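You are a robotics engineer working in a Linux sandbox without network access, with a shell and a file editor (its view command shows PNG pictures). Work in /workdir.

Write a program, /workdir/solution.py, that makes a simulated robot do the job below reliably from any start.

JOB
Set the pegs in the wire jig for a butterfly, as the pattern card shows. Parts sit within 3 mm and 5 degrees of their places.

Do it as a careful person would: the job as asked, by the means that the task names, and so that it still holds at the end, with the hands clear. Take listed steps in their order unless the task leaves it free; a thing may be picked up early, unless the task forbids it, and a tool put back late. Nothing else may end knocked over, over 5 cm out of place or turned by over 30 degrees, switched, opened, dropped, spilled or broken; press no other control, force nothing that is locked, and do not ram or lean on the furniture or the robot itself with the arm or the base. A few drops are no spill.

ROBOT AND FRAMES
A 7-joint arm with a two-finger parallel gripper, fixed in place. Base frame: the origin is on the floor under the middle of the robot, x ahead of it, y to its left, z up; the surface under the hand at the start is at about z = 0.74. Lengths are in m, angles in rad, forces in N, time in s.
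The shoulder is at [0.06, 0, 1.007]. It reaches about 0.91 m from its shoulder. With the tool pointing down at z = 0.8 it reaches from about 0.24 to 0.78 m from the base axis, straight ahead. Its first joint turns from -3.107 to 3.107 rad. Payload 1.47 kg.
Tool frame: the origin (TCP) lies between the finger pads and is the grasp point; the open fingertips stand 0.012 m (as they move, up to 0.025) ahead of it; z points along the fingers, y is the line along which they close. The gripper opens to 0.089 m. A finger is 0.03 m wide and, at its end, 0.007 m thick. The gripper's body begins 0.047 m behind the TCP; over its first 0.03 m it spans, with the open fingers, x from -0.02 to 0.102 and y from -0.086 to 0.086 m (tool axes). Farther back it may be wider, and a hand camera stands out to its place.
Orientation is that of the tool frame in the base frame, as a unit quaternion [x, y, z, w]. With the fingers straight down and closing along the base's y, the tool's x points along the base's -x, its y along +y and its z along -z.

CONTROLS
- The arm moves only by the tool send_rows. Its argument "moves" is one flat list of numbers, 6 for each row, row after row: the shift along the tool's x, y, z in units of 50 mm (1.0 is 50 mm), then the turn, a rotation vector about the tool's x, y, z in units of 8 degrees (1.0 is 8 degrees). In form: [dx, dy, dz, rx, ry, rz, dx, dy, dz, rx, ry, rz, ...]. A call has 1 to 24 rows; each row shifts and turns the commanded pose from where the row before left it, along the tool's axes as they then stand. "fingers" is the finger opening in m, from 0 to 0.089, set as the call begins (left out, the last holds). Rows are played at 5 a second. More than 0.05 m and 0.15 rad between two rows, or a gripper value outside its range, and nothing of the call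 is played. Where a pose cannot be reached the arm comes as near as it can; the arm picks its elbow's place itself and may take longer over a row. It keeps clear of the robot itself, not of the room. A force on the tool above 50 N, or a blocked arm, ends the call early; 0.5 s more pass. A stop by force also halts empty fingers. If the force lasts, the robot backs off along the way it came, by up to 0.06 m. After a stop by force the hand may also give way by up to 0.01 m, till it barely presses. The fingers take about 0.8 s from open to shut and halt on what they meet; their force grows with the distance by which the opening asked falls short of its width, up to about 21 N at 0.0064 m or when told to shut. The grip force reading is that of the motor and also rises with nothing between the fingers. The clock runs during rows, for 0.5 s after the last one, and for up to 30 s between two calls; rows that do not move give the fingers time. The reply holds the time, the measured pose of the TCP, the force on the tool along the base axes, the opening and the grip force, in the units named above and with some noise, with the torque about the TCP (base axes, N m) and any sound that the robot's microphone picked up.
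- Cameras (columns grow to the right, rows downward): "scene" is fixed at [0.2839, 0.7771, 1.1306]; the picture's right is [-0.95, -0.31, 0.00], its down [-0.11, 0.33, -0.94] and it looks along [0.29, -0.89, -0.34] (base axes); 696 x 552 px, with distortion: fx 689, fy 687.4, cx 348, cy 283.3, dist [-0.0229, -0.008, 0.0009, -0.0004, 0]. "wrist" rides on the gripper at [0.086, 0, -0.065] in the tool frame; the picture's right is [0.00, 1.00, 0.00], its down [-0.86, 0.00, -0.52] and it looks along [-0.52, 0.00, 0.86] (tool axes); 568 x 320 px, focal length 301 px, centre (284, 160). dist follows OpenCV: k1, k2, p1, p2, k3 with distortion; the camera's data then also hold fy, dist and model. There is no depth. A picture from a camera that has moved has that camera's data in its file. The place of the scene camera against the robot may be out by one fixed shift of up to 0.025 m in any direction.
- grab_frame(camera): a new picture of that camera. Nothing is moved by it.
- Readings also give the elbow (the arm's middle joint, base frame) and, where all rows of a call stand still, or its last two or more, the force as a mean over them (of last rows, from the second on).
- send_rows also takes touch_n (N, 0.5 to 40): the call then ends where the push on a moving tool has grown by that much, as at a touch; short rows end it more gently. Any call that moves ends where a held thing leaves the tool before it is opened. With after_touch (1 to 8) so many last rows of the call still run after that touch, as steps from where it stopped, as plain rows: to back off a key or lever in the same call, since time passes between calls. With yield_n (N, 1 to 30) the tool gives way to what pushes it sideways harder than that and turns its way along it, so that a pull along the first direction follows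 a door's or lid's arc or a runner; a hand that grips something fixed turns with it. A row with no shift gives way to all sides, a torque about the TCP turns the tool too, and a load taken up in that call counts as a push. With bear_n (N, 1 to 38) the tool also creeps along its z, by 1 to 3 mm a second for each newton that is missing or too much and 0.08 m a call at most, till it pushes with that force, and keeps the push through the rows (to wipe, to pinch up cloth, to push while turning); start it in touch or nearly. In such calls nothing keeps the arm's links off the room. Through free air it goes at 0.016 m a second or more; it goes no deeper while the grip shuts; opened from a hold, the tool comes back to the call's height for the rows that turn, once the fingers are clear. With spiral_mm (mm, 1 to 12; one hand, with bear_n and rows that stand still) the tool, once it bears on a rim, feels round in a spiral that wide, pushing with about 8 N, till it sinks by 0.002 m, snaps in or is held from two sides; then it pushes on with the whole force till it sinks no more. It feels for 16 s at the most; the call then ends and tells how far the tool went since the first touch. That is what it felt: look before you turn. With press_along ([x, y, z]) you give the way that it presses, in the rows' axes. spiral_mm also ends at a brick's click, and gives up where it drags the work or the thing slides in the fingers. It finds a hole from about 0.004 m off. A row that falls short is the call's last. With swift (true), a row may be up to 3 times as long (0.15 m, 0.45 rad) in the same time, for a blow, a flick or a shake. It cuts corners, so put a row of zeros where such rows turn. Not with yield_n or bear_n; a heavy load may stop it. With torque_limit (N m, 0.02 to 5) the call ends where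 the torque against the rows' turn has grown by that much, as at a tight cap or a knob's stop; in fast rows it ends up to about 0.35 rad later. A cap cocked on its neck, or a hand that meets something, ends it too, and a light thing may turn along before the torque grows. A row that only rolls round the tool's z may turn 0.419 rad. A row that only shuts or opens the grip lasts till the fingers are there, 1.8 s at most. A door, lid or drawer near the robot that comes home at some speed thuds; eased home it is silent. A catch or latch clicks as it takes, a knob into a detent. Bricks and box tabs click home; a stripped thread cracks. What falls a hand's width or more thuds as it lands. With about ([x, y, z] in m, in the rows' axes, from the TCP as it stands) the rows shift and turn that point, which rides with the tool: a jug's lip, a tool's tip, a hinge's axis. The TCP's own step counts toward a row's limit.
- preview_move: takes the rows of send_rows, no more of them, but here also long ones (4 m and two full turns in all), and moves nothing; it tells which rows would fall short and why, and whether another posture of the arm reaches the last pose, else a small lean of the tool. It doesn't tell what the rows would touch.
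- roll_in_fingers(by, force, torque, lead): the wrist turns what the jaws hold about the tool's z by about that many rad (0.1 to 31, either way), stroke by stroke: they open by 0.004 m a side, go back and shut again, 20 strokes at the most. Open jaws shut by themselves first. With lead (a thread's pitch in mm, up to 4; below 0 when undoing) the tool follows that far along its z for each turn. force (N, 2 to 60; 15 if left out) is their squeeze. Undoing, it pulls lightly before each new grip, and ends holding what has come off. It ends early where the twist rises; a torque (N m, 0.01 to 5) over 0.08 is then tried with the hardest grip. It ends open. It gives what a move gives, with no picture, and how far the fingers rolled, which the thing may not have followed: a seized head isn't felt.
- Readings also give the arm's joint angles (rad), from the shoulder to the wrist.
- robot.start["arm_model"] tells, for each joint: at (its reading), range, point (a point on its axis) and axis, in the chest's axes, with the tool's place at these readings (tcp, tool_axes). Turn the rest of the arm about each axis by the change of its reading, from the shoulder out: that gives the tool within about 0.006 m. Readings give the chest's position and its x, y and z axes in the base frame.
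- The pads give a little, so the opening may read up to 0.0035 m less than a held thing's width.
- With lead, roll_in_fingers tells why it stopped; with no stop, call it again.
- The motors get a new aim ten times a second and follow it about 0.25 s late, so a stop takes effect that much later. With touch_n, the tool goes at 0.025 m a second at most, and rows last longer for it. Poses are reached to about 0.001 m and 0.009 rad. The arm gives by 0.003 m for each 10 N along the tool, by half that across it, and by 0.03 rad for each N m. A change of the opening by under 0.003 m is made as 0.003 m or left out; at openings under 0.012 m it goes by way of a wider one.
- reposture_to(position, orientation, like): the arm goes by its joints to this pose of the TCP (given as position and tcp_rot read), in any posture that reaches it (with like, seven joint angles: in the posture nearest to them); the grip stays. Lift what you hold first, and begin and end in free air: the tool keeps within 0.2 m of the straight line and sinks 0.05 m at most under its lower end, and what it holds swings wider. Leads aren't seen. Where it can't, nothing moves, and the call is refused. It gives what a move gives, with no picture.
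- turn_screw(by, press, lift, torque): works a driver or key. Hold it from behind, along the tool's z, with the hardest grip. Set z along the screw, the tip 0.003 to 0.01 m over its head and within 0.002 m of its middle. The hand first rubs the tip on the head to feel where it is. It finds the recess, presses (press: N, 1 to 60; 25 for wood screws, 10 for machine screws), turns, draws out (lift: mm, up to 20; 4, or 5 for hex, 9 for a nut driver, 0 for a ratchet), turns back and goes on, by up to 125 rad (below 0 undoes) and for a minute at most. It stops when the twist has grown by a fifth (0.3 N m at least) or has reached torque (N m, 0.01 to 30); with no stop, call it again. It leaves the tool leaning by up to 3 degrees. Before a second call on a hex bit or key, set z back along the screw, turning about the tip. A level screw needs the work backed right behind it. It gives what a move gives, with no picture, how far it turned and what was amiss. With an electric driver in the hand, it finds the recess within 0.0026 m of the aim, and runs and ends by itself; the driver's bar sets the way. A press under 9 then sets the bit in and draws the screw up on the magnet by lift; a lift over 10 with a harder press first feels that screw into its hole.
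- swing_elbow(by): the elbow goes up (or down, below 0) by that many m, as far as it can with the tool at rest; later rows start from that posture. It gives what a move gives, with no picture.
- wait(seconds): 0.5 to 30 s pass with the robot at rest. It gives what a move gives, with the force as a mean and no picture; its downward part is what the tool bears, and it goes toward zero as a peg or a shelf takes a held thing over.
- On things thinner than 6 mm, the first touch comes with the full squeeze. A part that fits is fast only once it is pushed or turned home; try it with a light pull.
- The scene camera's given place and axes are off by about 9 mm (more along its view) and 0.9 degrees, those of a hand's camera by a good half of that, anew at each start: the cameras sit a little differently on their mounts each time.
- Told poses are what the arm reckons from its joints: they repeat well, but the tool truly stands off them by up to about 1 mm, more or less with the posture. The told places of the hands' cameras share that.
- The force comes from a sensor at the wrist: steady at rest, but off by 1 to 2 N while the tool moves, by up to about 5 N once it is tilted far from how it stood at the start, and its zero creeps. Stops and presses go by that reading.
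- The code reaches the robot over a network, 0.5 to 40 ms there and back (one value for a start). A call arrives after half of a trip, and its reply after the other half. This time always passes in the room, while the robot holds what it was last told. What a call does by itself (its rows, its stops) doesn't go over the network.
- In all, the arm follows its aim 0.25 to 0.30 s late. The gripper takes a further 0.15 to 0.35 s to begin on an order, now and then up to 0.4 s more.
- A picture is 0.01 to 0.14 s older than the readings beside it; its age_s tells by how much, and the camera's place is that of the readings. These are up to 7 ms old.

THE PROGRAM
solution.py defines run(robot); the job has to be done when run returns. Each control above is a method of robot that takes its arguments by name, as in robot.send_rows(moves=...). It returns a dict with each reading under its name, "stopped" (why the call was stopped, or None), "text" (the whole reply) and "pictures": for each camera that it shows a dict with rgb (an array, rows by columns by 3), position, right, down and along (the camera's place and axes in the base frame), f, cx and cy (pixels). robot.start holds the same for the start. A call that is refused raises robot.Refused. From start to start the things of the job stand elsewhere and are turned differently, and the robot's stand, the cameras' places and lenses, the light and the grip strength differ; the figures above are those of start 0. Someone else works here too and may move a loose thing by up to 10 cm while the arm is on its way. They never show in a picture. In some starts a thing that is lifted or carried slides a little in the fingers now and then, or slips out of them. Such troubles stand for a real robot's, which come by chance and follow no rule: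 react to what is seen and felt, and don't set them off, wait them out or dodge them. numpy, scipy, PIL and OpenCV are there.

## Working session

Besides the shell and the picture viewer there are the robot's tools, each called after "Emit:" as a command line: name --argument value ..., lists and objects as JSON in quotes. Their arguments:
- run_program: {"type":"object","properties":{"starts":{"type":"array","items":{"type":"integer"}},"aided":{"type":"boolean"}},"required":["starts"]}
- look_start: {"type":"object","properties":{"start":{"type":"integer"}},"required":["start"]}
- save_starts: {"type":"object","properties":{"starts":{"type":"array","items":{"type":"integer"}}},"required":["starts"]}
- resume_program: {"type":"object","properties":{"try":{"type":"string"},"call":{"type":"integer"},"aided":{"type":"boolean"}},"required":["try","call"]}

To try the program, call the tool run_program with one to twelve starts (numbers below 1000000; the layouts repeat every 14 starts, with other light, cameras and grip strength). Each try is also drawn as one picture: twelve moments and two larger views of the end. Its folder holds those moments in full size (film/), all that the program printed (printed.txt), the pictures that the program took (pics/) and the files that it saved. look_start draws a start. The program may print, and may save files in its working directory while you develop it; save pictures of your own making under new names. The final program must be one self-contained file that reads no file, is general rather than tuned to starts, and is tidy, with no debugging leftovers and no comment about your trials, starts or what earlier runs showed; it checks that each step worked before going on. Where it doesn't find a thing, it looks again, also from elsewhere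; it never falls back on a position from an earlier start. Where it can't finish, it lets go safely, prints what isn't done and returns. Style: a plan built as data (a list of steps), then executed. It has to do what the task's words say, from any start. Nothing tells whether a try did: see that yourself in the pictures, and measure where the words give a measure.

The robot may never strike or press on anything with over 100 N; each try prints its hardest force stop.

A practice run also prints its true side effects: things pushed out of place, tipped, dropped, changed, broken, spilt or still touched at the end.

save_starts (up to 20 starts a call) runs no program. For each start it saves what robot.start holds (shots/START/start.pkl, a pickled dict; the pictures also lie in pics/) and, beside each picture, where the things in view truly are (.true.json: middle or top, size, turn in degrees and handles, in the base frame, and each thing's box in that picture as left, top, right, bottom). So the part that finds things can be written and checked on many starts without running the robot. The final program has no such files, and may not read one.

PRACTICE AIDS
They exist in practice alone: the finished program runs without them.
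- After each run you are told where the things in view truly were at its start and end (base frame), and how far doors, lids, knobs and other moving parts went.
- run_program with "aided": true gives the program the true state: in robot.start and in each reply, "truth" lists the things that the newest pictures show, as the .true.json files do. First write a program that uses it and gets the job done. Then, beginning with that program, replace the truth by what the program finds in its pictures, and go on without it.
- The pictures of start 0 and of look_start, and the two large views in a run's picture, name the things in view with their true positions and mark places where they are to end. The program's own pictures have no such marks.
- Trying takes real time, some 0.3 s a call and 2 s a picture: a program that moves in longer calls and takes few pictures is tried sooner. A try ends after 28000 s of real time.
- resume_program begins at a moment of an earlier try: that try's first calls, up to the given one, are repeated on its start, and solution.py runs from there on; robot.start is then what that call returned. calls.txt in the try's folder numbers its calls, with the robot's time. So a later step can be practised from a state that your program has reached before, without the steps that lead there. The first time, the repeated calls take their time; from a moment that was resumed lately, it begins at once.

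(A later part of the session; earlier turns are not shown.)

```bash
cd /workdir && ls && wc -l src/*.py
```

```text
build.py
cal.pkl
ed.py
lg.sh
lib.py
log.txt
mg.py
mont.py
pics
r_load.py
runs
shots
solution.py
src
start0
t_cal.py
t_cal2.py
t_card.py
t_card0.py
t_col.py
t_crop.py
t_ev.py
t_hand.py
t_held.py
t_jig.py
t_load.py
t_map.py
t_mc.py
t_peg.py
t_plan.py
t_show.py
t_slide.py
t_survey.py
t_v.py
t_wall.py
t_way.py
tables.pkl
v
x1.py
x_common.py
x_dev.py
x_small.py
  240 src/a_base.py
  253 src/b_view.py
  161 src/c_things.py
  262 src/d_find.py
   54 src/dev_collect.py
   35 src/dev_kin.py
   72 src/e_arm.py
  248 src/f_plan.py
  384 src/g_job.py
 1709 total
```

```bash
cd /workdir && cat src/a_base.py src/b_view.py
```

```text
"""Set the pegs in the wire jig as the pattern card shows.

All lengths are in metres and all angles in radians, in the robot's base frame unless said otherwise.
"""
import copy
import time
from collections import Counter
from dataclasses import dataclass, field, replace

import cv2
import numpy as np
from scipy import ndimage
from scipy.linalg import block_diag
from scipy.optimize import least_squares
from scipy.spatial import cKDTree
from scipy.spatial.transform import Rotation

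MM = 0.001
DEG = np.pi / 180
UP = np.array([0.0, 0.0, 1.0])
TOOL_DOWN = np.diag([-1.0, 1.0, -1.0])

TABLE_Z = 0.74
HEAD_RADIUS = {"yellow": 18 * MM, "blue": 12.5 * MM, "red": 8 * MM, "black": 5.5 * MM}
HEAD_LENGTH = 20 * MM
CHAMFER = 1 * MM
PIN_LENGTH = 10 * MM
PIN_RADIUS = 3 * MM

COLUMNS = "ABCDEFGHJ"
ROWS = 7
PITCH = 22 * MM
HOLE_RADIUS = 3.75 * MM
JIG_SIZE = np.array([230, 186, 16]) * MM
GRID = np.array([(i - 4, j - 3) for j in range(ROWS) for i in range(len(COLUMNS))], float)
HOLE_NAMES = [f"{column}{j + 1}" for j in range(ROWS) for column in COLUMNS]

BLOCK_SIZE = np.array([200, 110, 18]) * MM
BLOCK_HOLES = np.array([(-75, -30), (-25, -30), (25, -30), (75, -30), (-60, 28), (0, 28), (60, 28)]) * MM

FULL_OPENING = 0.089
WORK_WIDTH = 0.52


class Trouble(Exception):
    """A step did not work out."""


# ---------------------------------------------------------------- geometry

def unit(v):
    return v / np.maximum(np.linalg.norm(v, axis=-1, keepdims=True), 1e-12)


def turn(vector):
    return Rotation.from_rotvec(vector).as_matrix()


def turn_vector(matrix):
    return Rotation.from_matrix(matrix).as_rotvec()


def heading(angle):
    return np.array([np.cos(angle), np.sin(angle), 0.0])


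def wrap(angle):
    return (angle + np.pi) % (2 * np.pi) - np.pi


def angle_between(a, b):
    return np.arccos(np.clip(np.dot(a, b), -1, 1))


def across(axis):
    """Two unit vectors at right angles to an axis and to each other; the first is level."""
    side = np.cross(UP, axis)
    side = unit(side) if np.linalg.norm(side) > 1e-6 else np.array([0.0, 1.0, 0.0])
    return side, np.cross(axis, side)


@dataclass
class Pose:
    p: np.ndarray
    R: np.ndarray

    def __matmul__(self, other):
        return Pose(self.p + self.R @ other.p, self.R @ other.R)

    def inverse(self):
        return Pose(-self.R.T @ self.p, self.R.T)

    def outward(self, points):
        """Points of this frame in the frame around it."""
        return points @ self.R.T + self.p

    def inward(self, points):
        """Points of the frame around it in this frame."""
        return (points - self.p) @ self.R

    def shifted(self, by):
        return Pose(self.p + by, self.R)

    @property
    def yaw(self):
        return np.arctan2(self.R[1, 0], self.R[0, 0])


def level_pose(x, y, z, yaw):
    return Pose(np.array([x, y, z], float), turn(UP * yaw))


def nudge(six):
    """The pose given by a shift and a rotation vector."""
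    return Pose(np.asarray(six[:3], float), turn(six[3:6]))


HALF_TURN = level_pose(0, 0, 0, np.pi)


def tool_axes(yaw, lean=0.0):
    """Fingers down with the camera looking along yaw; a positive lean points them forward."""
    return turn(UP * yaw) @ turn([0, -lean, 0]) @ TOOL_DOWN


def box_corners(low, high):
    return np.array([(x, y, z) for x in (low[0], high[0]) for y in (low[1], high[1]) for z in (low[2], high[2])])


def box_distance(points, low, high):
    """Signed distance from a box that is square to the points' axes."""
    over = np.maximum(np.asarray(low) - points, points - np.asarray(high))
    return np.linalg.norm(np.maximum(over, 0), axis=-1) + np.minimum(over.max(axis=-1), 0)


# ---------------------------------------------------------------- the hand and the arm

def fingertip(opening):
    """How far the fingertips stand ahead of the TCP; they swing on a linkage."""
    return np.sqrt(0.055 ** 2 - (opening / 2 - 0.009) ** 2) - 0.0295


def finger_boxes(opening):
    """Blade, root and linkage of both fingers as (low, high) corners in the tool frame."""
    tip, boxes = fingertip(opening), []
    for half_width, thickness, back, front in ((15, 7, 42, 0), (15, 16, 45, 7.5), (15, 27, 55, 42), (13, 43, 95, 52)):
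        for side in (1, -1):
            y = sorted((side * opening / 2, side * (opening / 2 + thickness * MM)))
            boxes.append(((-half_width * MM, y[0], tip - back * MM), (half_width * MM, y[1], tip - front * MM)))
    return boxes


BODY_BOXES = [
    ((-0.022, -0.052, -0.080), (0.022, 0.052, -0.047)),
    ((-0.038, -0.052, -0.150), (0.038, 0.052, -0.080)),
    ((-0.053, -0.020, -0.115), (-0.020, 0.020, -0.072)),
    ((0.070, -0.016, -0.095), (0.106, 0.016, -0.054)),
    ((-0.042, -0.042, -0.290), (0.042, 0.042, -0.150)),
]


def hand_corners(opening):
    """The points of the hand that would meet a flat face first; the fingertips' corners are rounded."""
    corners = np.vstack([box_corners(*box) for box in finger_boxes(opening) + BODY_BOXES])
    front = corners[:, 2] == corners[:, 2].max()
    return np.vstack([corners[~front], corners[front] - 2 * MM * UP, corners[front] * [13 / 15, 1, 1]])


class Kinematics:
    """Forward and inverse kinematics for many poses at once, with the elbow kept up."""

    def __init__(self, start):
        model, chest = start["arm_model"], np.array(start["chest position"])
        self.at = np.array(model["at"])
        self.limits = np.array(model["range"])
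        self.points = np.array(model["point"]) + chest
        self.axes = unit(np.array(model["axis"]))
        self.tool = Pose(np.array(model["tcp"]) + chest, turn(turn_vector(np.array(model["tool_axes"]).T)))

    def forward(self, q):
        """TCP positions, tool axes, and each joint's point and axis, for rows of joint angles."""
        R, p, points, axes = np.tile(np.eye(3), (len(q), 1, 1)), np.zeros((len(q), 3)), [], []
        for i in range(7):
            points.append(R @ self.points[i] + p)
            axes.append(R @ self.axes[i])
            R = R @ turn(np.outer(q[:, i] - self.at[i], self.axes[i]))
            p = points[-1] - R @ self.points[i]
        return R @ self.tool.p + p, R @ self.tool.R, np.stack(points, 1), np.stack(axes, 1)

    def solve(self, poses, near=None):
        """Joint angles for each pose, near the given ones or else in an easy posture, and whether they reach it."""
        p, R = np.array([pose.p for pose in poses]), np.array([pose.R for pose in poses])
        if near is not None:
            return self.descend(p, R, np.tile(near, (len(p), 1)))
        (bent, bent_ok), (raised, raised_ok) = (self.descend(p, R, self.guess(p, R, wrist)) for wrist in (0.9, -0.6))
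        bent_ok, raised_ok = bent_ok & self.easy(bent), raised_ok & self.easy(raised)
        better = raised_ok & (~bent_ok | (np.abs(raised[:, 4]) < np.abs(bent[:, 4]) - 0.1))
        return np.where(better[:, None], raised, bent), bent_ok | raised_ok

    def guess(self, p, R, wrist):
        """Postures that face the poses, with the wrist bent by that much."""
        offset = p - self.points[0]
        q = np.tile([0.0, 0.35, 0.0, 1.9, 0.0, wrist, 0.0], (len(p), 1))
        q[:, 0] = np.arctan2(offset[:, 1], offset[:, 0])
        miss = Rotation.from_matrix(self.forward(q)[1].transpose(0, 2, 1) @ R).as_quat()
        q[:, 6] = 2 * np.arctan2(miss[:, 2], miss[:, 3])
        return q

    def poses(self, q):
        return [Pose(p, R) for p, R in zip(*self.forward(q)[:2])]

    def path(self, start, end, count):
        """The tool's poses while the joints go straight from one posture to another, without the ends."""
        return self.poses(np.linspace(start, end, count + 2)[1:-1])

    def descend(self, p, R, q):
        """Damped least squares from the postures q."""
        for step in range(40):
            q[:, 6] = wrap(q[:, 6])
            now_p, now_R, points, axes = self.forward(q)
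            error = np.hstack([p - now_p, 0.3 * turn_vector(R @ now_R.transpose(0, 2, 1))])
            J = np.concatenate([np.cross(axes, now_p[:, None] - points), 0.3 * axes], 2)
            inverse = J @ np.linalg.inv(J.transpose(0, 2, 1) @ J + (1e-3 if step < 10 else 2e-5) * np.eye(6))
            wish = np.zeros_like(q)
            if step < 32:
                wish[:, 2] = -0.5 * q[:, 2]
                if step >= 12:
                    wish[:, 6] = -4 * np.sign(q[:, 6]) * np.maximum(np.abs(q[:, 6]) - 2.7, 0)
            error_left = error - np.einsum("nj,njk->nk", wish, J)
            change = wish + np.einsum("njk,nk->nj", inverse, error_left)
            q += change * np.minimum(1, 0.35 / np.abs(change).max(axis=1, keepdims=True))
        return q, self.within_limits(q) & (np.linalg.norm(error, axis=1) < 5e-4)

    def within_limits(self, q):
        return ((q > self.limits[:, 0] + 0.15) & (q < self.limits[:, 1] - 0.15)).all(axis=1)

    @staticmethod
    def easy(q):
        """Whether postures keep the elbow up and bent, and the wrist well away from its limits."""
        return (np.abs(q[:, 2]) < 0.8) & (q[:, 3] > 0.68) & (np.abs(q[:, 4]) < 2.2) & (np.abs(q[:, 6]) < 2.88)
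# ---------------------------------------------------------------- pictures

def told_camera(picture):
    axes = np.array([picture["right"], picture["down"], picture["along"]]).T
    return Pose(np.array(picture["position"], float), turn(turn_vector(axes)))


@dataclass
class Calibration:
    """The camera's told place on the tool, its true place against the told one, and its colour cast."""
    mount: Pose
    correction: Pose = field(default_factory=lambda: nudge(np.zeros(6)))
    cast: np.ndarray = field(default_factory=lambda: np.zeros(3))


class View:
    """One picture of the wrist camera, with the pose that it was taken from."""

    def __init__(self, picture, opening, calibration):
        self.rgb = picture["rgb"].astype(np.float32)
        self.focal = picture["f"]
        self.centre = np.array([picture["cx"], picture["cy"]]) - 0.5
        self.told = told_camera(picture)
        self.tool = self.told @ calibration.mount.inverse()
        self.opening = opening
        self.calibrate(calibration)

    def calibrate(self, calibration):
        self.camera = self.told @ calibration.correction
        self.fingers = self.cover([self.tool.outward(box_corners(*box)) for box in finger_boxes(self.opening)])
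        self.free = 1 - cv2.dilate(self.fingers, np.ones((11, 11), np.uint8))
        self.shade = np.log(self.rgb.mean(axis=2) + 12)
        red, green, blue = cv2.split(np.log(cv2.GaussianBlur(self.rgb, (0, 0), 0.6) + 12) - np.float32(calibration.cast))
        self.warmth = red - blue
        hues = {"red": red - 2 * green + blue - 0.3, "yellow": 2.1 * green - 1.1 * red - blue - 0.27, "blue": blue - red - 0.2}
        self.hues = {colour: np.clip(hue / 0.3 + 0.5, 0, 1) for colour, hue in hues.items()}
        darkness = -(red + green + blue) / 3
        self.looks = {"red": self.hues["red"], "yellow": np.clip(hues["yellow"] / 0.3 + 0.5, 0, 1.8),
                      "blue": 0.5 * darkness - 1.5 * np.clip(self.warmth, -0.3, 0.6),
                      "black": darkness - 2 * np.minimum(np.maximum(self.warmth, -2 * self.warmth), 0.6)}
        self.plain = np.float32(np.max(list(hues.values()), axis=0) < 0)
        self.glare = np.clip((cv2.GaussianBlur(self.rgb[..., 1], (0, 0), 0.6) - 222) / 26, 0, 1)

    def seen_from(self, frame):
        """The same picture with the camera's place given in another frame."""
        other = copy.copy(self)
        other.camera = frame.inverse() @ self.camera
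        return other

    def project(self, points):
        local = self.camera.inward(points)
        return local[..., :2] / np.maximum(local[..., 2:], 1e-3) * self.focal + self.centre

    def rays(self, pixels):
        flat = (np.asarray(pixels, float) - self.centre) / self.focal
        return unit(np.concatenate([flat, np.ones_like(flat[..., :1])], axis=-1)) @ self.camera.R.T

    def at_height(self, pixels, z):
        rays = self.rays(pixels)
        return self.camera.p + rays * (z - self.camera.p[2]) / np.minimum(rays[..., 2:], -1e-3)

    def scale(self, point):
        """Pixels per metre at a point."""
        return self.focal / np.maximum(self.camera.inward(point)[..., 2], 1e-3)

    def cover(self, solids):
        """A mask of the convex solids given by their corners."""
        mask = np.zeros(self.rgb.shape[:2], np.uint8)
        for corners in solids:
            corners = corners[self.camera.inward(corners)[:, 2] > 0.01]
            if len(corners) > 2:
                cv2.fillConvexPoly(mask, cv2.convexHull(np.rint(self.project(corners) * 8).astype(np.int32)), 1, shift=3)
        return mask.astype(np.float32)

    def shows(self, points):
        """Whether points are in the picture and not behind the fingers."""
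        return sample(self.free, self.project(points)) > 0.99


def sample(image, pixels):
    """The image at fractional pixels; zero outside it."""
    flat = np.asarray(pixels, np.float32).reshape(-1, 2)
    padded = np.resize(flat, (len(flat) // 512 + 1, 512, 2)) if len(flat) else np.zeros((1, 512, 2), np.float32)
    values = cv2.remap(image, padded, None, cv2.INTER_LINEAR).reshape(-1, *image.shape[2:])
    return values[:len(flat)].reshape(pixels.shape[:-1] + image.shape[2:])


def level_grid(view, z, step):
    """Points of the level plane at z around the middle of the picture, and their pixels."""
    middle = view.at_height(view.centre, z)
    span = np.arange(-0.36, 0.36, step)
    plane = np.stack(np.broadcast_arrays(middle[0] + span[:, None], middle[1] + span, z), axis=-1)
    return plane, view.project(plane)


def disc(diameter):
    return cv2.getStructuringElement(cv2.MORPH_ELLIPSE, (diameter, diameter))


def dark_spots(view, z, radius, contrast):
    """Small dark spots of about that radius on the level plane at z."""
    plane, pixels = level_grid(view, z, radius / 3)
    shade = sample(view.shade, pixels)
    usable = ndimage.minimum_filter(sample(view.free, pixels), 9) > 0.99
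    hollow = cv2.morphologyEx(cv2.GaussianBlur(shade, (0, 0), 0.8), cv2.MORPH_BLACKHAT, disc(11))
    hollow = cv2.GaussianBlur(hollow, (0, 0), 1.8)
    ring = np.zeros((15, 15), np.uint8)
    cv2.circle(ring, (7, 7), 7, 1)
    peaks = (hollow == ndimage.maximum_filter(hollow, 9)) & (hollow > contrast) & usable
    peaks &= (cv2.dilate(hollow, ring) < 0.7 * hollow) & (view.scale(plane) * radius > 1.2)
    return plane[peaks]


def match_pattern(view, spots, pattern, z, span, stretch):
    """Level poses at which a pattern of holes fits the spots, as (score, pose), the best first.

    A hole that has its spot counts for a pose, and one in plain view that has none counts against it.
    Pairs of spots that lie span apart give the guesses; stretch is the share by which the height may be off.
    """
    tolerance = 3 * MM
    steps = pattern[:, None] - pattern
    firsts, seconds = np.nonzero(np.abs(np.linalg.norm(steps, axis=2) - span) < MM)
    pairs = spots[:, None, :2] - spots[:, :2]
    heads, tails = np.nonzero(np.triu(np.abs(np.linalg.norm(pairs, axis=2) - span) < 1.5 * MM + stretch * span))
    if not len(heads):
        return []
    some = np.linspace(0, len(heads) - 1, min(len(heads), 5000 // len(firsts))).astype(int)
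    holes, marks = pattern @ [1, 1j], spots[:, :2] @ [1, 1j]
    spin = (marks[heads[some]] - marks[tails[some]])[:, None] / (holes[firsts] - holes[seconds])
    shift = (marks[heads[some], None] - spin * holes[firsts]).ravel()
    spin = spin.ravel()
    tree = cKDTree(spots[:, :2])
    for reach in (2 * tolerance, 2 * tolerance, tolerance, tolerance):
        placed = shift[:, None] + spin[:, None] * holes
        points = np.stack([placed.real, placed.imag, np.full(placed.shape, z)], axis=-1)
        gap, nearest = tree.query(points[..., :2], distance_upper_bound=reach)
        hit = np.isfinite(gap)
        share = hit / np.maximum(hit.sum(axis=1, keepdims=True), 1)
        found = marks[np.where(hit, nearest, 0)]
        hole_mean, found_mean = share @ holes, (share * found).sum(axis=1)
        arms = holes - hole_mean[:, None]
        spin = (share * found * np.conj(arms)).sum(axis=1) / ((share * np.abs(arms) ** 2).sum(axis=1) + 1e-12) + 1e-12
        spin *= np.clip(np.abs(spin), 1 - stretch, 1 + stretch) / np.abs(spin)
        shift = found_mean - spin * hole_mean
    score = np.where(hit, 1 - 0.5 * (np.minimum(gap, reach) / reach) ** 2, -0.5 * view.shows(points)).sum(axis=1)
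    centres = view.camera.p + (np.c_[shift.real, shift.imag, np.full(len(shift), z)] - view.camera.p) / np.abs(spin)[:, None]
    return [(score[i], level_pose(*centres[i], np.angle(spin[i]))) for i in np.argsort(-score)[:200]]


def hole_pixels(view, holes, radius, reach):
    """Where the rims of level holes really lie in the picture, and how clear each of them is."""
    step = reach / 12
    spokes = np.array([heading(a) for a in np.arange(20) * 18 * DEG])
    radii = radius + np.arange(-19, 20) * step
    profile = sample(view.shade, view.project(holes[:, None, None] + spokes[:, None] * radii[:, None]))
    slope = ndimage.gaussian_filter1d(profile, 0.25 * MM / step, axis=2, order=1) * MM / step
    edge = np.sqrt(np.maximum(slope, -0.5 * slope) + 0.01) * (radii > 0)
    shifts = np.array([(x, y, 0) for x in range(-12, 13) for y in range(-12, 13)], float)
    along = shifts @ spokes.T
    index = np.rint(along + 19).astype(int)
    score = edge[:, np.arange(20), index].mean(axis=2)
    weight = np.maximum(score - 0.9 * score.max(axis=1, keepdims=True), 0) + 1e-12
    centres = holes + weight @ shifts * step / weight.sum(axis=1, keepdims=True)
    clarity = score.max(axis=1) * view.shows(holes[:, None] + spokes * 1.5 * radius).all(axis=1)
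    return view.project(centres), clarity


def fit_holes(view, pose, pattern, radius, usable=True, free_tilt=False):
    """The pose of a plate that fits the rims of its holes, and how many of them agree with it."""
    flat = np.c_[pattern, np.zeros(len(pattern))]
    stiffness = np.array([1, 1, 30, 30, 30, 1] if free_tilt else [1, 1, 3e3, 2e3, 2e3, 1], float)
    agree = np.zeros(len(pattern), bool)
    for reach in (3 * MM, 1.2 * MM):
        pixels, clarity = hole_pixels(view, pose.outward(flat), radius, reach)
        good = (clarity > 0.25) & usable
        if good.sum() < 3:
            return pose, 0
        def misses(six, base=pose):
            return view.project((base @ nudge(six)).outward(flat[good])) - pixels[good]
        six = least_squares(lambda six: np.r_[misses(six).ravel(), six * stiffness], np.zeros(6),
                            loss="soft_l1", f_scale=0.3, x_scale=[MM] * 3 + [0.01] * 3).x
        agree = np.linalg.norm(misses(six), axis=1) < 0.9
        pose = pose @ nudge(six)
    return pose, int(agree.sum())


def ink(view, pose, y):
    """How much print there is along a line in the jig's long margin; None if that is out of view."""
    strip = np.stack(np.broadcast_arrays(np.arange(-95, 96)[:, None] * MM, y + np.arange(-5, 6) * MM, 0), axis=-1)
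    points = pose.outward(strip)
    shown = view.shows(points).all(axis=1)
    if shown.sum() < 90:
        return None
    shade = sample(view.shade, view.project(points))
    return np.abs(shade - ndimage.median_filter(shade, (25, 1)))[shown].mean()


def off_plate(view, pose):
    """How many points just inside the jig's outline, at this pose, have another hue than its middle."""
    middles = pose.outward(np.c_[(GRID + 0.5) * PITCH, np.zeros(len(GRID))])
    x, y = JIG_SIZE[:2] / 2 - 5 * MM
    rim = pose.outward(np.array([point for t in np.linspace(-1, 1, 12)
                                 for point in ((t * x, y, 0), (t * x, -y, 0), (x, t * y, 0), (-x, t * y, 0))]))
    inside, border = (sample(view.warmth, view.project(points[view.shows(points)])) for points in (middles, rim))
    return np.sum(np.abs(border - np.median(inside)) > 0.2) if len(inside) else len(rim)


def find_jig(view, z, stretch, before=None):
    """The pose of the jig's top, with x along the letters and y along the numbers, or None.

    The letters stand beside row 1 only, which tells the way round; if they can't be seen, the pose before does.
    """
    matches = match_pattern(view, dark_spots(view, z, HOLE_RADIUS, 0.07), GRID * PITCH, z, PITCH, stretch)
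    distinct = []
    for score, pose in matches:
        if score > max(12, matches[0][0] - 12) and not any(same_plate(pose, other) for _, other in distinct):
            distinct.append((score - 0.7 * off_plate(view, pose), pose))
    if not distinct:
        return None
    best = max(score for score, _ in distinct)
    likely = [pose for score, pose in distinct if score > best - 3]
    if before is not None:
        known = [pose for pose in likely if same_plate(pose, before, 11 * MM + stretch * 0.02)]
        if known:
            return known[0] if np.cos(known[0].yaw - before.yaw) > 0 else known[0] @ HALF_TURN
    near, far = (ink(view, likely[0], side * (JIG_SIZE[1] / 2 - 8 * MM)) for side in (-1, 1))
    if len(likely) > 1 or near is None or far is None or max(near, far) < 1.5 * min(near, far):
        return None
    return likely[0] if near > far else likely[0] @ HALF_TURN


def same_plate(a, b, within=8 * MM):
    return np.linalg.norm((a.p - b.p)[:2]) < within and abs(np.sin(a.yaw - b.yaw)) < 0.1


def solve_hand_eye(sightings, jig):
    """The camera's true pose against its told one, and the jig's pose, from (view, jig as seen) pairs."""
    def misses(x):
        correction, plate = nudge(x), level_pose(*x[6:])
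        out = [x[:3] / (0.01), x[3:6] / (1 * DEG)]
        for view, seen in sightings:
            now = view.told @ correction @ view.camera.inverse() @ seen
            out += [(now.p - plate.p) / (0.4 * MM), turn_vector(now.R @ plate.R.T) / (0.12 * DEG)]
        return np.concatenate(out)
    fit = least_squares(misses, np.r_[np.zeros(6), jig.p, jig.yaw], loss="soft_l1", f_scale=2, x_scale=MM)
    return nudge(fit.x), level_pose(*fit.x[6:]), np.sqrt(np.mean(fit.fun[6:] ** 2))


def colour_cast(views, jig):
    """The camera's colour cast, from the grey of the jig."""
    between = jig.outward(np.c_[(GRID + 0.5) * PITCH, np.zeros(len(GRID))])
    colours = np.log(np.vstack([sample(view.rgb, view.project(between[view.shows(between)])) for view in views]) + 12)
    return np.median(colours - colours.mean(axis=1, keepdims=True), axis=0)
```

```bash
cd /workdir && cat src/c_things.py src/d_find.py
```

```text
# ---------------------------------------------------------------- the things on the table

@dataclass(eq=False)
class Box:
    """A solid box, given by the pose of its top and its corners in that frame."""
    pose: Pose
    low: np.ndarray
    high: np.ndarray
    holes: np.ndarray = None

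    def distance(self, points):
        return box_distance(self.pose.inward(points), self.low, self.high)

    def corners(self):
        return self.pose.outward(box_corners(self.low, self.high))

    def outline(self):
        """Points along the edges of the top."""
        x, y = (np.linspace(low, high, int((high - low) / (5 * MM))) for low, high in zip(self.low[:2], self.high[:2]))
        flat = [(a, b) for a in x for b in y[[0, -1]]] + [(a, b) for a in x[[0, -1]] for b in y]
        return self.pose.outward(np.c_[flat, np.zeros(len(flat))])

    def hole_points(self):
        return self.pose.outward(np.c_[self.holes, np.zeros(len(self.holes))])

    def hides(self, eye, points):
        """Whether the box stands between the eye and the points."""
        origin = self.pose.inward(eye)
        rays = self.pose.inward(points) - origin + 1e-12
        a, b = (self.low - origin) / rays, (self.high - MM * UP - origin) / rays
        return np.minimum(a, b).max(axis=-1) < np.minimum(np.maximum(a, b).min(axis=-1), 0.995)


def plate(pose, size, holes):
    return Box(pose, size * [-0.5, -0.5, -1], size * [0.5, 0.5, 0], holes)


def jig_at(pose):
    return plate(pose, JIG_SIZE, GRID * PITCH)


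def block_at(pose):
    return plate(pose, BLOCK_SIZE, BLOCK_HOLES)


@dataclass(eq=False)
class Peg:
    """A peg, given by the middle of its head and the direction from there to its pin."""
    colour: str
    middle: np.ndarray
    axis: np.ndarray

    @property
    def radius(self):
        return HEAD_RADIUS[self.colour]

    @property
    def tip(self):
        return self.middle + self.axis * (HEAD_LENGTH / 2 + PIN_LENGTH)

    @property
    def tilt(self):
        return angle_between(self.axis, -UP)

    def carried(self, pose):
        return Peg(self.colour, pose.outward(self.middle), pose.R @ self.axis)

    def ring(self, along, radius, count):
        side, other = across(self.axis)
        angles = np.arange(count)[:, None] * 2 * np.pi / count
        return self.middle + along * self.axis + radius * (np.cos(angles) * side + np.sin(angles) * other)

    def head_points(self, count=8):
        return np.vstack([self.ring(end * HEAD_LENGTH / 2, self.radius, count) for end in (-1, 0, 1)])

    def surface(self):
        return np.vstack([self.head_points(16), self.ring(HEAD_LENGTH / 2 + PIN_LENGTH, PIN_RADIUS, 4)])

    def distance(self, points):
        """Signed distance from the head."""
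        along = (points - self.middle) @ self.axis
        out = np.linalg.norm(points - self.middle - along[..., None] * self.axis, axis=-1)
        return box_distance(np.stack([along, out], axis=-1), [-HEAD_LENGTH / 2, -1], [HEAD_LENGTH / 2, self.radius])

    def gap(self, other):
        """How far this peg stays from another one's head; below zero if they overlap."""
        return other.distance(np.vstack([self.surface(), self.middle])).min()

    def overlaps(self, other):
        return other.distance(np.vstack([self.head_points(), self.middle])).min() < -2 * MM

    def outline(self, view, count):
        """Points along the head's outline as a camera sees it, and their outward normals in the picture."""
        rims = np.vstack([self.ring(end * (HEAD_LENGTH / 2 - back), self.radius - CHAMFER + back, 32)
                          for end in (-1, 1) for back in (0, CHAMFER)])
        pixels = view.project(rims)
        hull = cv2.convexHull(pixels.astype(np.float32), returnPoints=False)[:, 0]
        sides = pixels[np.roll(hull, -1)] - pixels[hull]
        ends = np.r_[0, np.cumsum(np.linalg.norm(sides, axis=1))]
        place = np.interp((np.arange(count) + 0.5) / count * ends[-1], ends, np.arange(len(ends)))
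        side, share = place.astype(int) % len(hull), place[:, None] % 1
        points = rims[hull[side]] * (1 - share) + rims[np.roll(hull, -1)[side]] * share
        return points, unit(sides[side, ::-1] * [1, -1])


@dataclass
class Table:
    """What is known of the things on the table, and the poses at which something has gone wrong."""
    middle: np.ndarray
    z: float = TABLE_Z
    jig: Box = None
    card: Box = None
    blocks: list = field(default_factory=list)
    loose: list = field(default_factory=list)
    seated: dict = field(default_factory=dict)
    failed: list = field(default_factory=list)

    @property
    def plates(self):
        return ([self.jig] if self.jig else []) + self.blocks

    @property
    def boxes(self):
        return self.plates + ([self.card] if self.card else [])

    def hole(self, name):
        return self.jig.hole_points()[HOLE_NAMES.index(name)]

    def seat(self, name, colour):
        """A peg as it stands in that hole of the jig."""
        return Peg(colour, self.hole(name) + UP * HEAD_LENGTH / 2, -UP)

    @property
    def pegs(self):
        return self.loose + [self.seat(name, colour) for name, colour in self.seated.items()]

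    def failures(self, point):
        return sum(np.linalg.norm((pose.p - point)[:2]) < 0.025 for pose in self.failed)

    def forget(self, peg):
        """Strike out a peg that has been picked up."""
        self.loose = [other for other in self.loose if other is not peg]
        self.seated = {hole: colour for hole, colour in self.seated.items() if self.seat(hole, colour).distance(peg.middle) > 0}

    def without(self, pegs):
        """The table as it would be with those pegs taken away."""
        left = [peg for peg in self.pegs if not any(np.array_equal(peg.middle, other.middle) for other in pegs)]
        return replace(self, loose=left, seated={})

    def height(self, points):
        """The height of whatever flat top lies under the points."""
        z = np.full(points.shape[:-1], self.z)
        for box in self.plates:
            z[(np.abs(box.pose.inward(points)[..., :2]) < box.high[:2]).all(axis=-1)] = box.pose.p[2]
        return z

    def in_sight(self, view, points):
        shown = view.shows(points)
        for box in self.boxes:
            shown &= ~box.hides(view.camera.p, points)
        return shown
# ---------------------------------------------------------------- finding the card, the blocks and the pegs

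LEAST_SUPPORT = 0.58
CARD_PITCH = 32.8 * MM
CARD_DOT_RADIUS = 3.5 * MM
CARD_SLOPE = 60 * DEG
CARD_BOUNDS = np.array([(-0.172, -0.142, -0.12), (0.275, 0.172, 0)])


def card_marks(view, pose):
    """For each node of the card's lattice the colour of its disc, "" for a bare dot, or None if neither is there."""
    nodes = pose.outward(np.c_[GRID * CARD_PITCH, np.zeros(len(GRID))])
    spokes = np.array([heading(a) for a in (np.arange(8) + 0.5) * 45 * DEG]) @ pose.R.T
    rings = nodes[:, None] + 6.3 * MM * spokes
    paper = np.percentile(sample(view.shade, view.project(nodes[:, None] + 14 * MM * spokes)), 80, axis=1)
    ring_shade = sample(view.shade, view.project(rings)) - paper[:, None]
    centre_shade = sample(view.shade, view.project(nodes)) - paper
    marks = []
    for ring, shade, centre in zip(rings, ring_shade, centre_shade):
        hues = [colour for colour, hue in view.hues.items() if np.median(sample(hue, view.project(ring))) > 0.5]
        if not view.shows(ring).all():
            marks.append(None)
        elif hues or np.sort(shade)[-2] < -0.35:
            marks.append(hues[0] if hues else "black")
        else:
            marks.append("" if centre < np.sort(shade)[1] - 0.15 else None)
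    return marks


def read_card(view, near):
    """The card that leans back at about that point, facing the robot, and its pattern as {hole: colour}; or None."""
    for yaw in np.array([0, 8, -8, 16, -16, 24, -24, 32, -32]) * DEG:
        frame = Pose(near, turn(UP * (yaw - np.pi / 2)) @ turn([CARD_SLOPE, 0, 0]))
        square = view.seen_from(frame)
        spots = dark_spots(square, 0, CARD_DOT_RADIUS, 0.07)
        tried = []
        for score, pose in match_pattern(square, spots, GRID * CARD_PITCH, 0, CARD_PITCH, 0.25):
            if score < 15 or len(tried) == 4 or any(same_plate(pose, other, 0.015) for other in tried):
                continue
            tried.append(pose)
            pose = pose if np.cos(pose.yaw) > 0 else pose @ HALF_TURN
            for _ in range(2):
                pose = fit_holes(square, pose, GRID * CARD_PITCH, CARD_DOT_RADIUS, free_tilt=True)[0]
            marks = card_marks(view, frame @ pose)
            if None not in marks:
                return Box(frame @ pose, *CARD_BOUNDS), {name: mark for name, mark in zip(HOLE_NAMES, marks) if mark}
    return None


def peg_blobs(view, colour, z):
    """Points on the level plane at z where the picture has a patch that may be a peg of that colour."""
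    step, radius = 1.5 * MM, HEAD_RADIUS[colour]
    plane, pixels = level_grid(view, z, step)
    look = sample(view.hues[colour] if colour == "blue" else view.looks[colour], pixels)
    free = (sample(view.free, pixels) > 0.99) & (view.scale(plane) * np.abs(view.rays(pixels)[..., 2]) > 500)
    if colour == "yellow":
        look = cv2.GaussianBlur(look, (0, 0), 6) - cv2.GaussianBlur(look, (0, 0), 15)
        return plane[(look == ndimage.maximum_filter(look, 21)) & (look > 0.25) & free]
    if colour == "black":
        look = cv2.morphologyEx(np.where(free, look, look[free].max()), cv2.MORPH_OPEN, disc(5))
        look = cv2.morphologyEx(look, cv2.MORPH_TOPHAT, disc(13))
        patches = (look > 0.25) & (look > 0.6 * ndimage.maximum_filter(look, 11))
    else:
        patches = look > 0.5
    labels, count = ndimage.label(patches & free)
    areas = np.bincount(labels.ravel())[1:] * step ** 2
    centres = np.c_[[ndimage.mean(plane[..., k], labels, np.arange(count) + 1) for k in range(3)]].T.reshape(-1, 3)
    return centres[(areas > 1.2 * radius ** 2) & (areas < 30 * radius ** 2)]


def find_blocks(views, table):
    """The peg blocks, by the pattern of their holes; a hole with a peg in it counts as well."""
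    z, guesses = table.z + BLOCK_SIZE[2], []
    for view in views:
        spots = np.vstack([dark_spots(view, z, HOLE_RADIUS, 0.12)] + [peg_blobs(view, colour, z + 0.008) for colour in HEAD_RADIUS])
        spots = spots[(table.jig.distance(spots) > 0.01) & (table.card.distance(spots) > 0.01)]
        for span in (0.05, 0.06):
            guesses += [(score, pose, view) for score, pose in match_pattern(view, spots, BLOCK_HOLES, z, span, 0.02)[:20]]
    blocks = []
    for score, pose, view in sorted(guesses, key=lambda guess: -guess[0]):
        block = block_at(Pose(np.r_[pose.p[:2], z], pose.R))
        if score > 4.3 and all(other.distance(block.hole_points()).min() > 0.01 for other in blocks + [table.jig]):
            blocks.append(block_at(fit_holes(view, block.pose, BLOCK_HOLES, HOLE_RADIUS)[0]))
    return blocks


def fall(view, colour, inside, outside):
    """How much more the picture looks like that colour at some pixels than at others.

    Strong light bleaches the top of a yellow peg, so glare counts as yellow where there is less of it outside.
    """
    step = sample(view.looks[colour], inside) - sample(view.looks[colour], outside)
    return step + np.maximum(sample(view.glare, inside) - sample(view.glare, outside), 0) if colour == "yellow" else step


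def support(peg, views, visible, shifts=np.zeros((1, 3)), reach=1.2 * MM):
    """For each shift of the peg: the mean contrast along its outlines, and the share of them that is in sight."""
    total, shown = np.zeros(len(shifts)), np.zeros(len(shifts))
    for view in views:
        points, normals = peg.outline(view, 28)
        points = points + shifts[:, None]
        inside, outside = (view.project(points) + side * reach * view.scale(peg.middle) * normals for side in (-1, 1))
        contrast, seen = np.tanh(fall(view, peg.colour, inside, outside) / 0.45), visible(view, points)
        if peg.colour == "black":
            contrast *= 0.3 + 0.7 * sample(view.plain, outside)
        elif peg.colour == "yellow":
            seen &= np.minimum(sample(view.glare, inside), sample(view.glare, outside)) < 0.8
        total += (contrast * seen).mean(axis=1)
        shown += seen.mean(axis=1)
    return total / len(views), shown / len(views)


def resting_poses(colour):
    """The ways in which a peg can rest on a flat top, as (height of the head's middle, axis)."""
    radius, half = HEAD_RADIUS[colour], HEAD_LENGTH / 2
    poses = [(half + PIN_LENGTH, -UP), (half, UP)] + [(radius, heading(yaw)) for yaw in np.arange(0, 180, 15) * DEG]
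    lean = np.arctan2(PIN_LENGTH, radius - PIN_RADIUS)
    if lean < 50 * DEG:
        height = radius * np.sin(lean) + half * np.cos(lean)
        poses += [(height, heading(yaw) * np.sin(lean) - UP * np.cos(lean)) for yaw in np.arange(0, 360, 24) * DEG]
    return poses


def fit_outline(peg, views, visible, play):
    """The peg moved so that its outlines lie on the edges in the pictures.

    visible(view, points) tells which points count. play holds the likely sizes of the change, as the columns of a
    matrix with six rows: a shift of the middle, and a turn about it.
    """
    def moved(x):
        change = play @ x
        return Pose(peg.middle + change[:3], turn(change[3:])) @ Pose(-peg.middle, np.eye(3))
    x, offsets = np.zeros(play.shape[1]), np.linspace(-1, 1, 21)
    for reach in (2.5 * MM, 1.5 * MM, 1.2 * MM):
        rows, misses, weights = [], [], []
        now = peg.carried(moved(x))
        for view in views:
            points, normals = now.outline(view, 60)
            pixels, scale = view.project(points), view.scale(now.middle)
            steps = offsets * max(reach * scale, 2)
            lines = pixels[:, None] + normals[:, None] * steps[:, None]
            edge = np.maximum(fall(view, peg.colour, lines[:, :-4], lines[:, 4:]), 0)
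            peak = np.maximum(edge - 0.7 * edge.max(axis=1, keepdims=True), 0) + 1e-9
            misses.append(peak @ steps[2:-2] / peak.sum(axis=1))
            weights.append(np.tanh(edge.sum(axis=1) / 1.6) ** 2 * visible(view, points))
            motions = [0.01 * (change[:3] + np.cross(change[3:], points - now.middle)) for change in play.T]
            rows.append(np.stack([((view.project(points + m) - pixels) * normals).sum(axis=1) / 0.01 for m in motions], 1))
        rows, misses, weights = np.vstack(rows), np.concatenate(misses), np.concatenate(weights)
        rows, step = np.c_[rows, np.full(len(rows), 0.3)], np.zeros(len(x) + 1)
        for softness in (3, 1.5, 0.8, 0.8):
            weighted = rows.T * weights / (1 + ((misses - rows @ step) / softness) ** 2)
            step = np.linalg.solve(weighted @ rows + np.eye(len(step)), weighted @ misses - np.r_[x, 0])
        x = x + step[:-1]
    return peg.carried(moved(x))


def resting_play(peg, slack=1 * DEG):
    """How far the true pose of a resting peg may be from a guess at it."""
    side, other = across(peg.axis)
    leaning = 20 * DEG < peg.tilt < 70 * DEG
    turns = [max(slack, leaning * 10 * DEG) * side, max(slack, (abs(peg.axis[2]) < 0.95) * 10 * DEG) * other]
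    return block_diag(np.diag([3, 3, 1]) * MM, np.transpose(turns))


def pin_contrast(peg, views, table):
    """How much more detail the pictures have across the place of the pin than beside it."""
    total = 0
    for view in views:
        line = peg.middle + peg.axis * (HEAD_LENGTH / 2 + np.arange(2, 10)[:, None] * MM)
        side = unit(np.cross(peg.axis, peg.middle - view.camera.p))
        profile = sample(view.shade, view.project(line[:, None] + side * np.arange(-7, 7.1, 0.5)[:, None] * MM))
        towards = unit(view.camera.p - peg.middle)
        clear = np.linalg.norm(np.cross(towards, peg.axis)) * np.arange(2, 10) * MM > -peg.radius * (towards @ peg.axis)
        seen = table.in_sight(view, line) & clear
        if seen.sum() >= 3:
            bends = np.abs(np.diff(profile[seen].mean(axis=0), 2))
            total += seen.mean() * (bends[6:-6].sum() - np.r_[bends[:5], bends[-5:]].sum())
    return total


def fit_resting(colour, near, views, table, span=7.5 * MM):
    """The resting peg near that point which fits the pictures best, and its support; or (None, 0)."""
    views = [view for view in views if view.shows(near)]
    steps = np.arange(-span, span + 1e-6, 1.5 * MM)
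    shifts = np.array([(x, y, 0) for x in steps for y in steps])
    floors = table.height(near + shifts)
    guesses = []
    for floor in np.unique(floors) if views else []:
        for height, axis in resting_poses(colour):
            peg, places = Peg(colour, np.r_[near[:2], floor + height], axis), shifts[floors == floor]
            for box in table.plates:
                places = places[box.distance(peg.head_points() + places[:, None]).min(axis=1) > -2.5 * MM]
            if len(places):
                scores = support(peg, views, table.in_sight, places, 1.8 * MM)[0]
                guesses.append((scores.max(), replace(peg, middle=peg.middle + places[scores.argmax()])))
    guesses.sort(key=lambda guess: -guess[0])
    fits = []
    for rough, guess in guesses[:3]:
        for slack, penalty in ((0.5 * DEG, 0), (15 * DEG, 0.1)) if rough > max(0.1, 0.85 * guesses[0][0]) else ():
            peg = fit_outline(guess, views, table.in_sight, resting_play(guess, slack))
            (score,), (shown,) = support(peg, views, table.in_sight)
            fits.append((score - penalty * shown, score / max(shown, min(1, 1.2 / len(views))), peg))
    if not fits:
        return None, 0
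    _, score, peg = max(fits, key=lambda fit: fit[0])
    if colour == "yellow":
        inside = peg.middle + 0.8 * (peg.head_points() - peg.middle)
        score *= min(1, 4 * max(np.mean(sample(view.looks[colour], view.project(inside)) > 1) for view in views))
    if abs(peg.axis[2]) < 0.35:
        peg = max(peg, replace(peg, axis=-peg.axis), key=lambda way: pin_contrast(way, views, table))
    elif peg.axis[2] > 0.9 and any(np.linalg.norm((box.hole_points() - peg.middle)[:, :2], axis=1).min() < 3 * MM
                                   for box in table.plates):
        peg = replace(peg, axis=-peg.axis)
    return peg, score


def find_pegs(views, table, known):
    """The pegs that the pictures show besides the known ones: where the rays to patches of a colour meet."""
    found, levels = list(known), table.z + np.array([7, 17, 27, 37]) * MM
    for colour, radius in HEAD_RADIUS.items():
        spread = max(9 * MM, 0.8 * radius)
        pixels = [view.project(peg_blobs(view, colour, levels[1])) for view in views]
        points = np.array([np.vstack([view.at_height(blobs, z) for view, blobs in zip(views, pixels)]) for z in levels])
        points = points[:, (table.card.distance(points[0]) > 5 * MM) & (np.abs(points[1] - table.middle) < [0.35, 0.6, 1]).all(axis=1)]
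        while points.size:
            closeness = np.maximum(1 - np.sum((points[:, :, None] - points[:, None]) ** 2, axis=3) / spread ** 2, 0)
            level, first = np.unravel_index(closeness.sum(axis=2).argmax(), points.shape[:2])
            group = closeness[level, first] > 0
            near, points = points[level, group].mean(axis=0), points[:, ~group]
            watching = sorted((view for view in views if table.in_sight(view, near + 5 * MM * UP)), key=lambda view: -view.scale(near))
            if group.sum() < max(2, 0.3 * len(watching)):
                continue
            if all(np.linalg.norm((near - peg.middle)[:2]) > peg.radius + 4 * MM for peg in found):
                peg, score = fit_resting(colour, near, watching[:6], table, spread - 1.5 * MM)
                if score > LEAST_SUPPORT and not any(peg.overlaps(other) for other in found):
                    found.append(peg)
    return found[len(known):]


def agreement(peg, views, visible):
    """The mean contrast along those parts of the peg's outlines that are in sight; 0 if too little is."""
    (score,), (shown,) = support(peg, views, visible)
    return score / max(shown, 0.4 / len(views))


def is_seated(peg, views, table):
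    """Whether the pictures show that peg standing fully in its hole."""
    views = [view for view in views if table.in_sight(view, peg.head_points()).mean() > 0.6]
    if not views:
        return False
    fitted = fit_outline(peg, views, table.in_sight, np.eye(6, 3) * [0.3 * MM, 0.3 * MM, 2 * MM])
    return agreement(fitted, views, table.in_sight) > 0.5 and np.linalg.norm(fitted.middle - peg.middle) < 2.5 * MM


def beside_fingers(view, points):
    return sample(1 - cv2.dilate(view.fingers, disc(5)), view.project(points)) > 0.99


def fit_held(held, view):
    """The peg in the tool's frame, put right along the line of closing by a picture of it between the fingers."""
    seen = fit_outline(held, [view.seen_from(view.tool)], beside_fingers, np.eye(6, 2) * [1.5 * MM, 0.6 * MM])
    return replace(held, middle=np.array([held.middle[0], seen.middle[1], held.middle[2]]))
```

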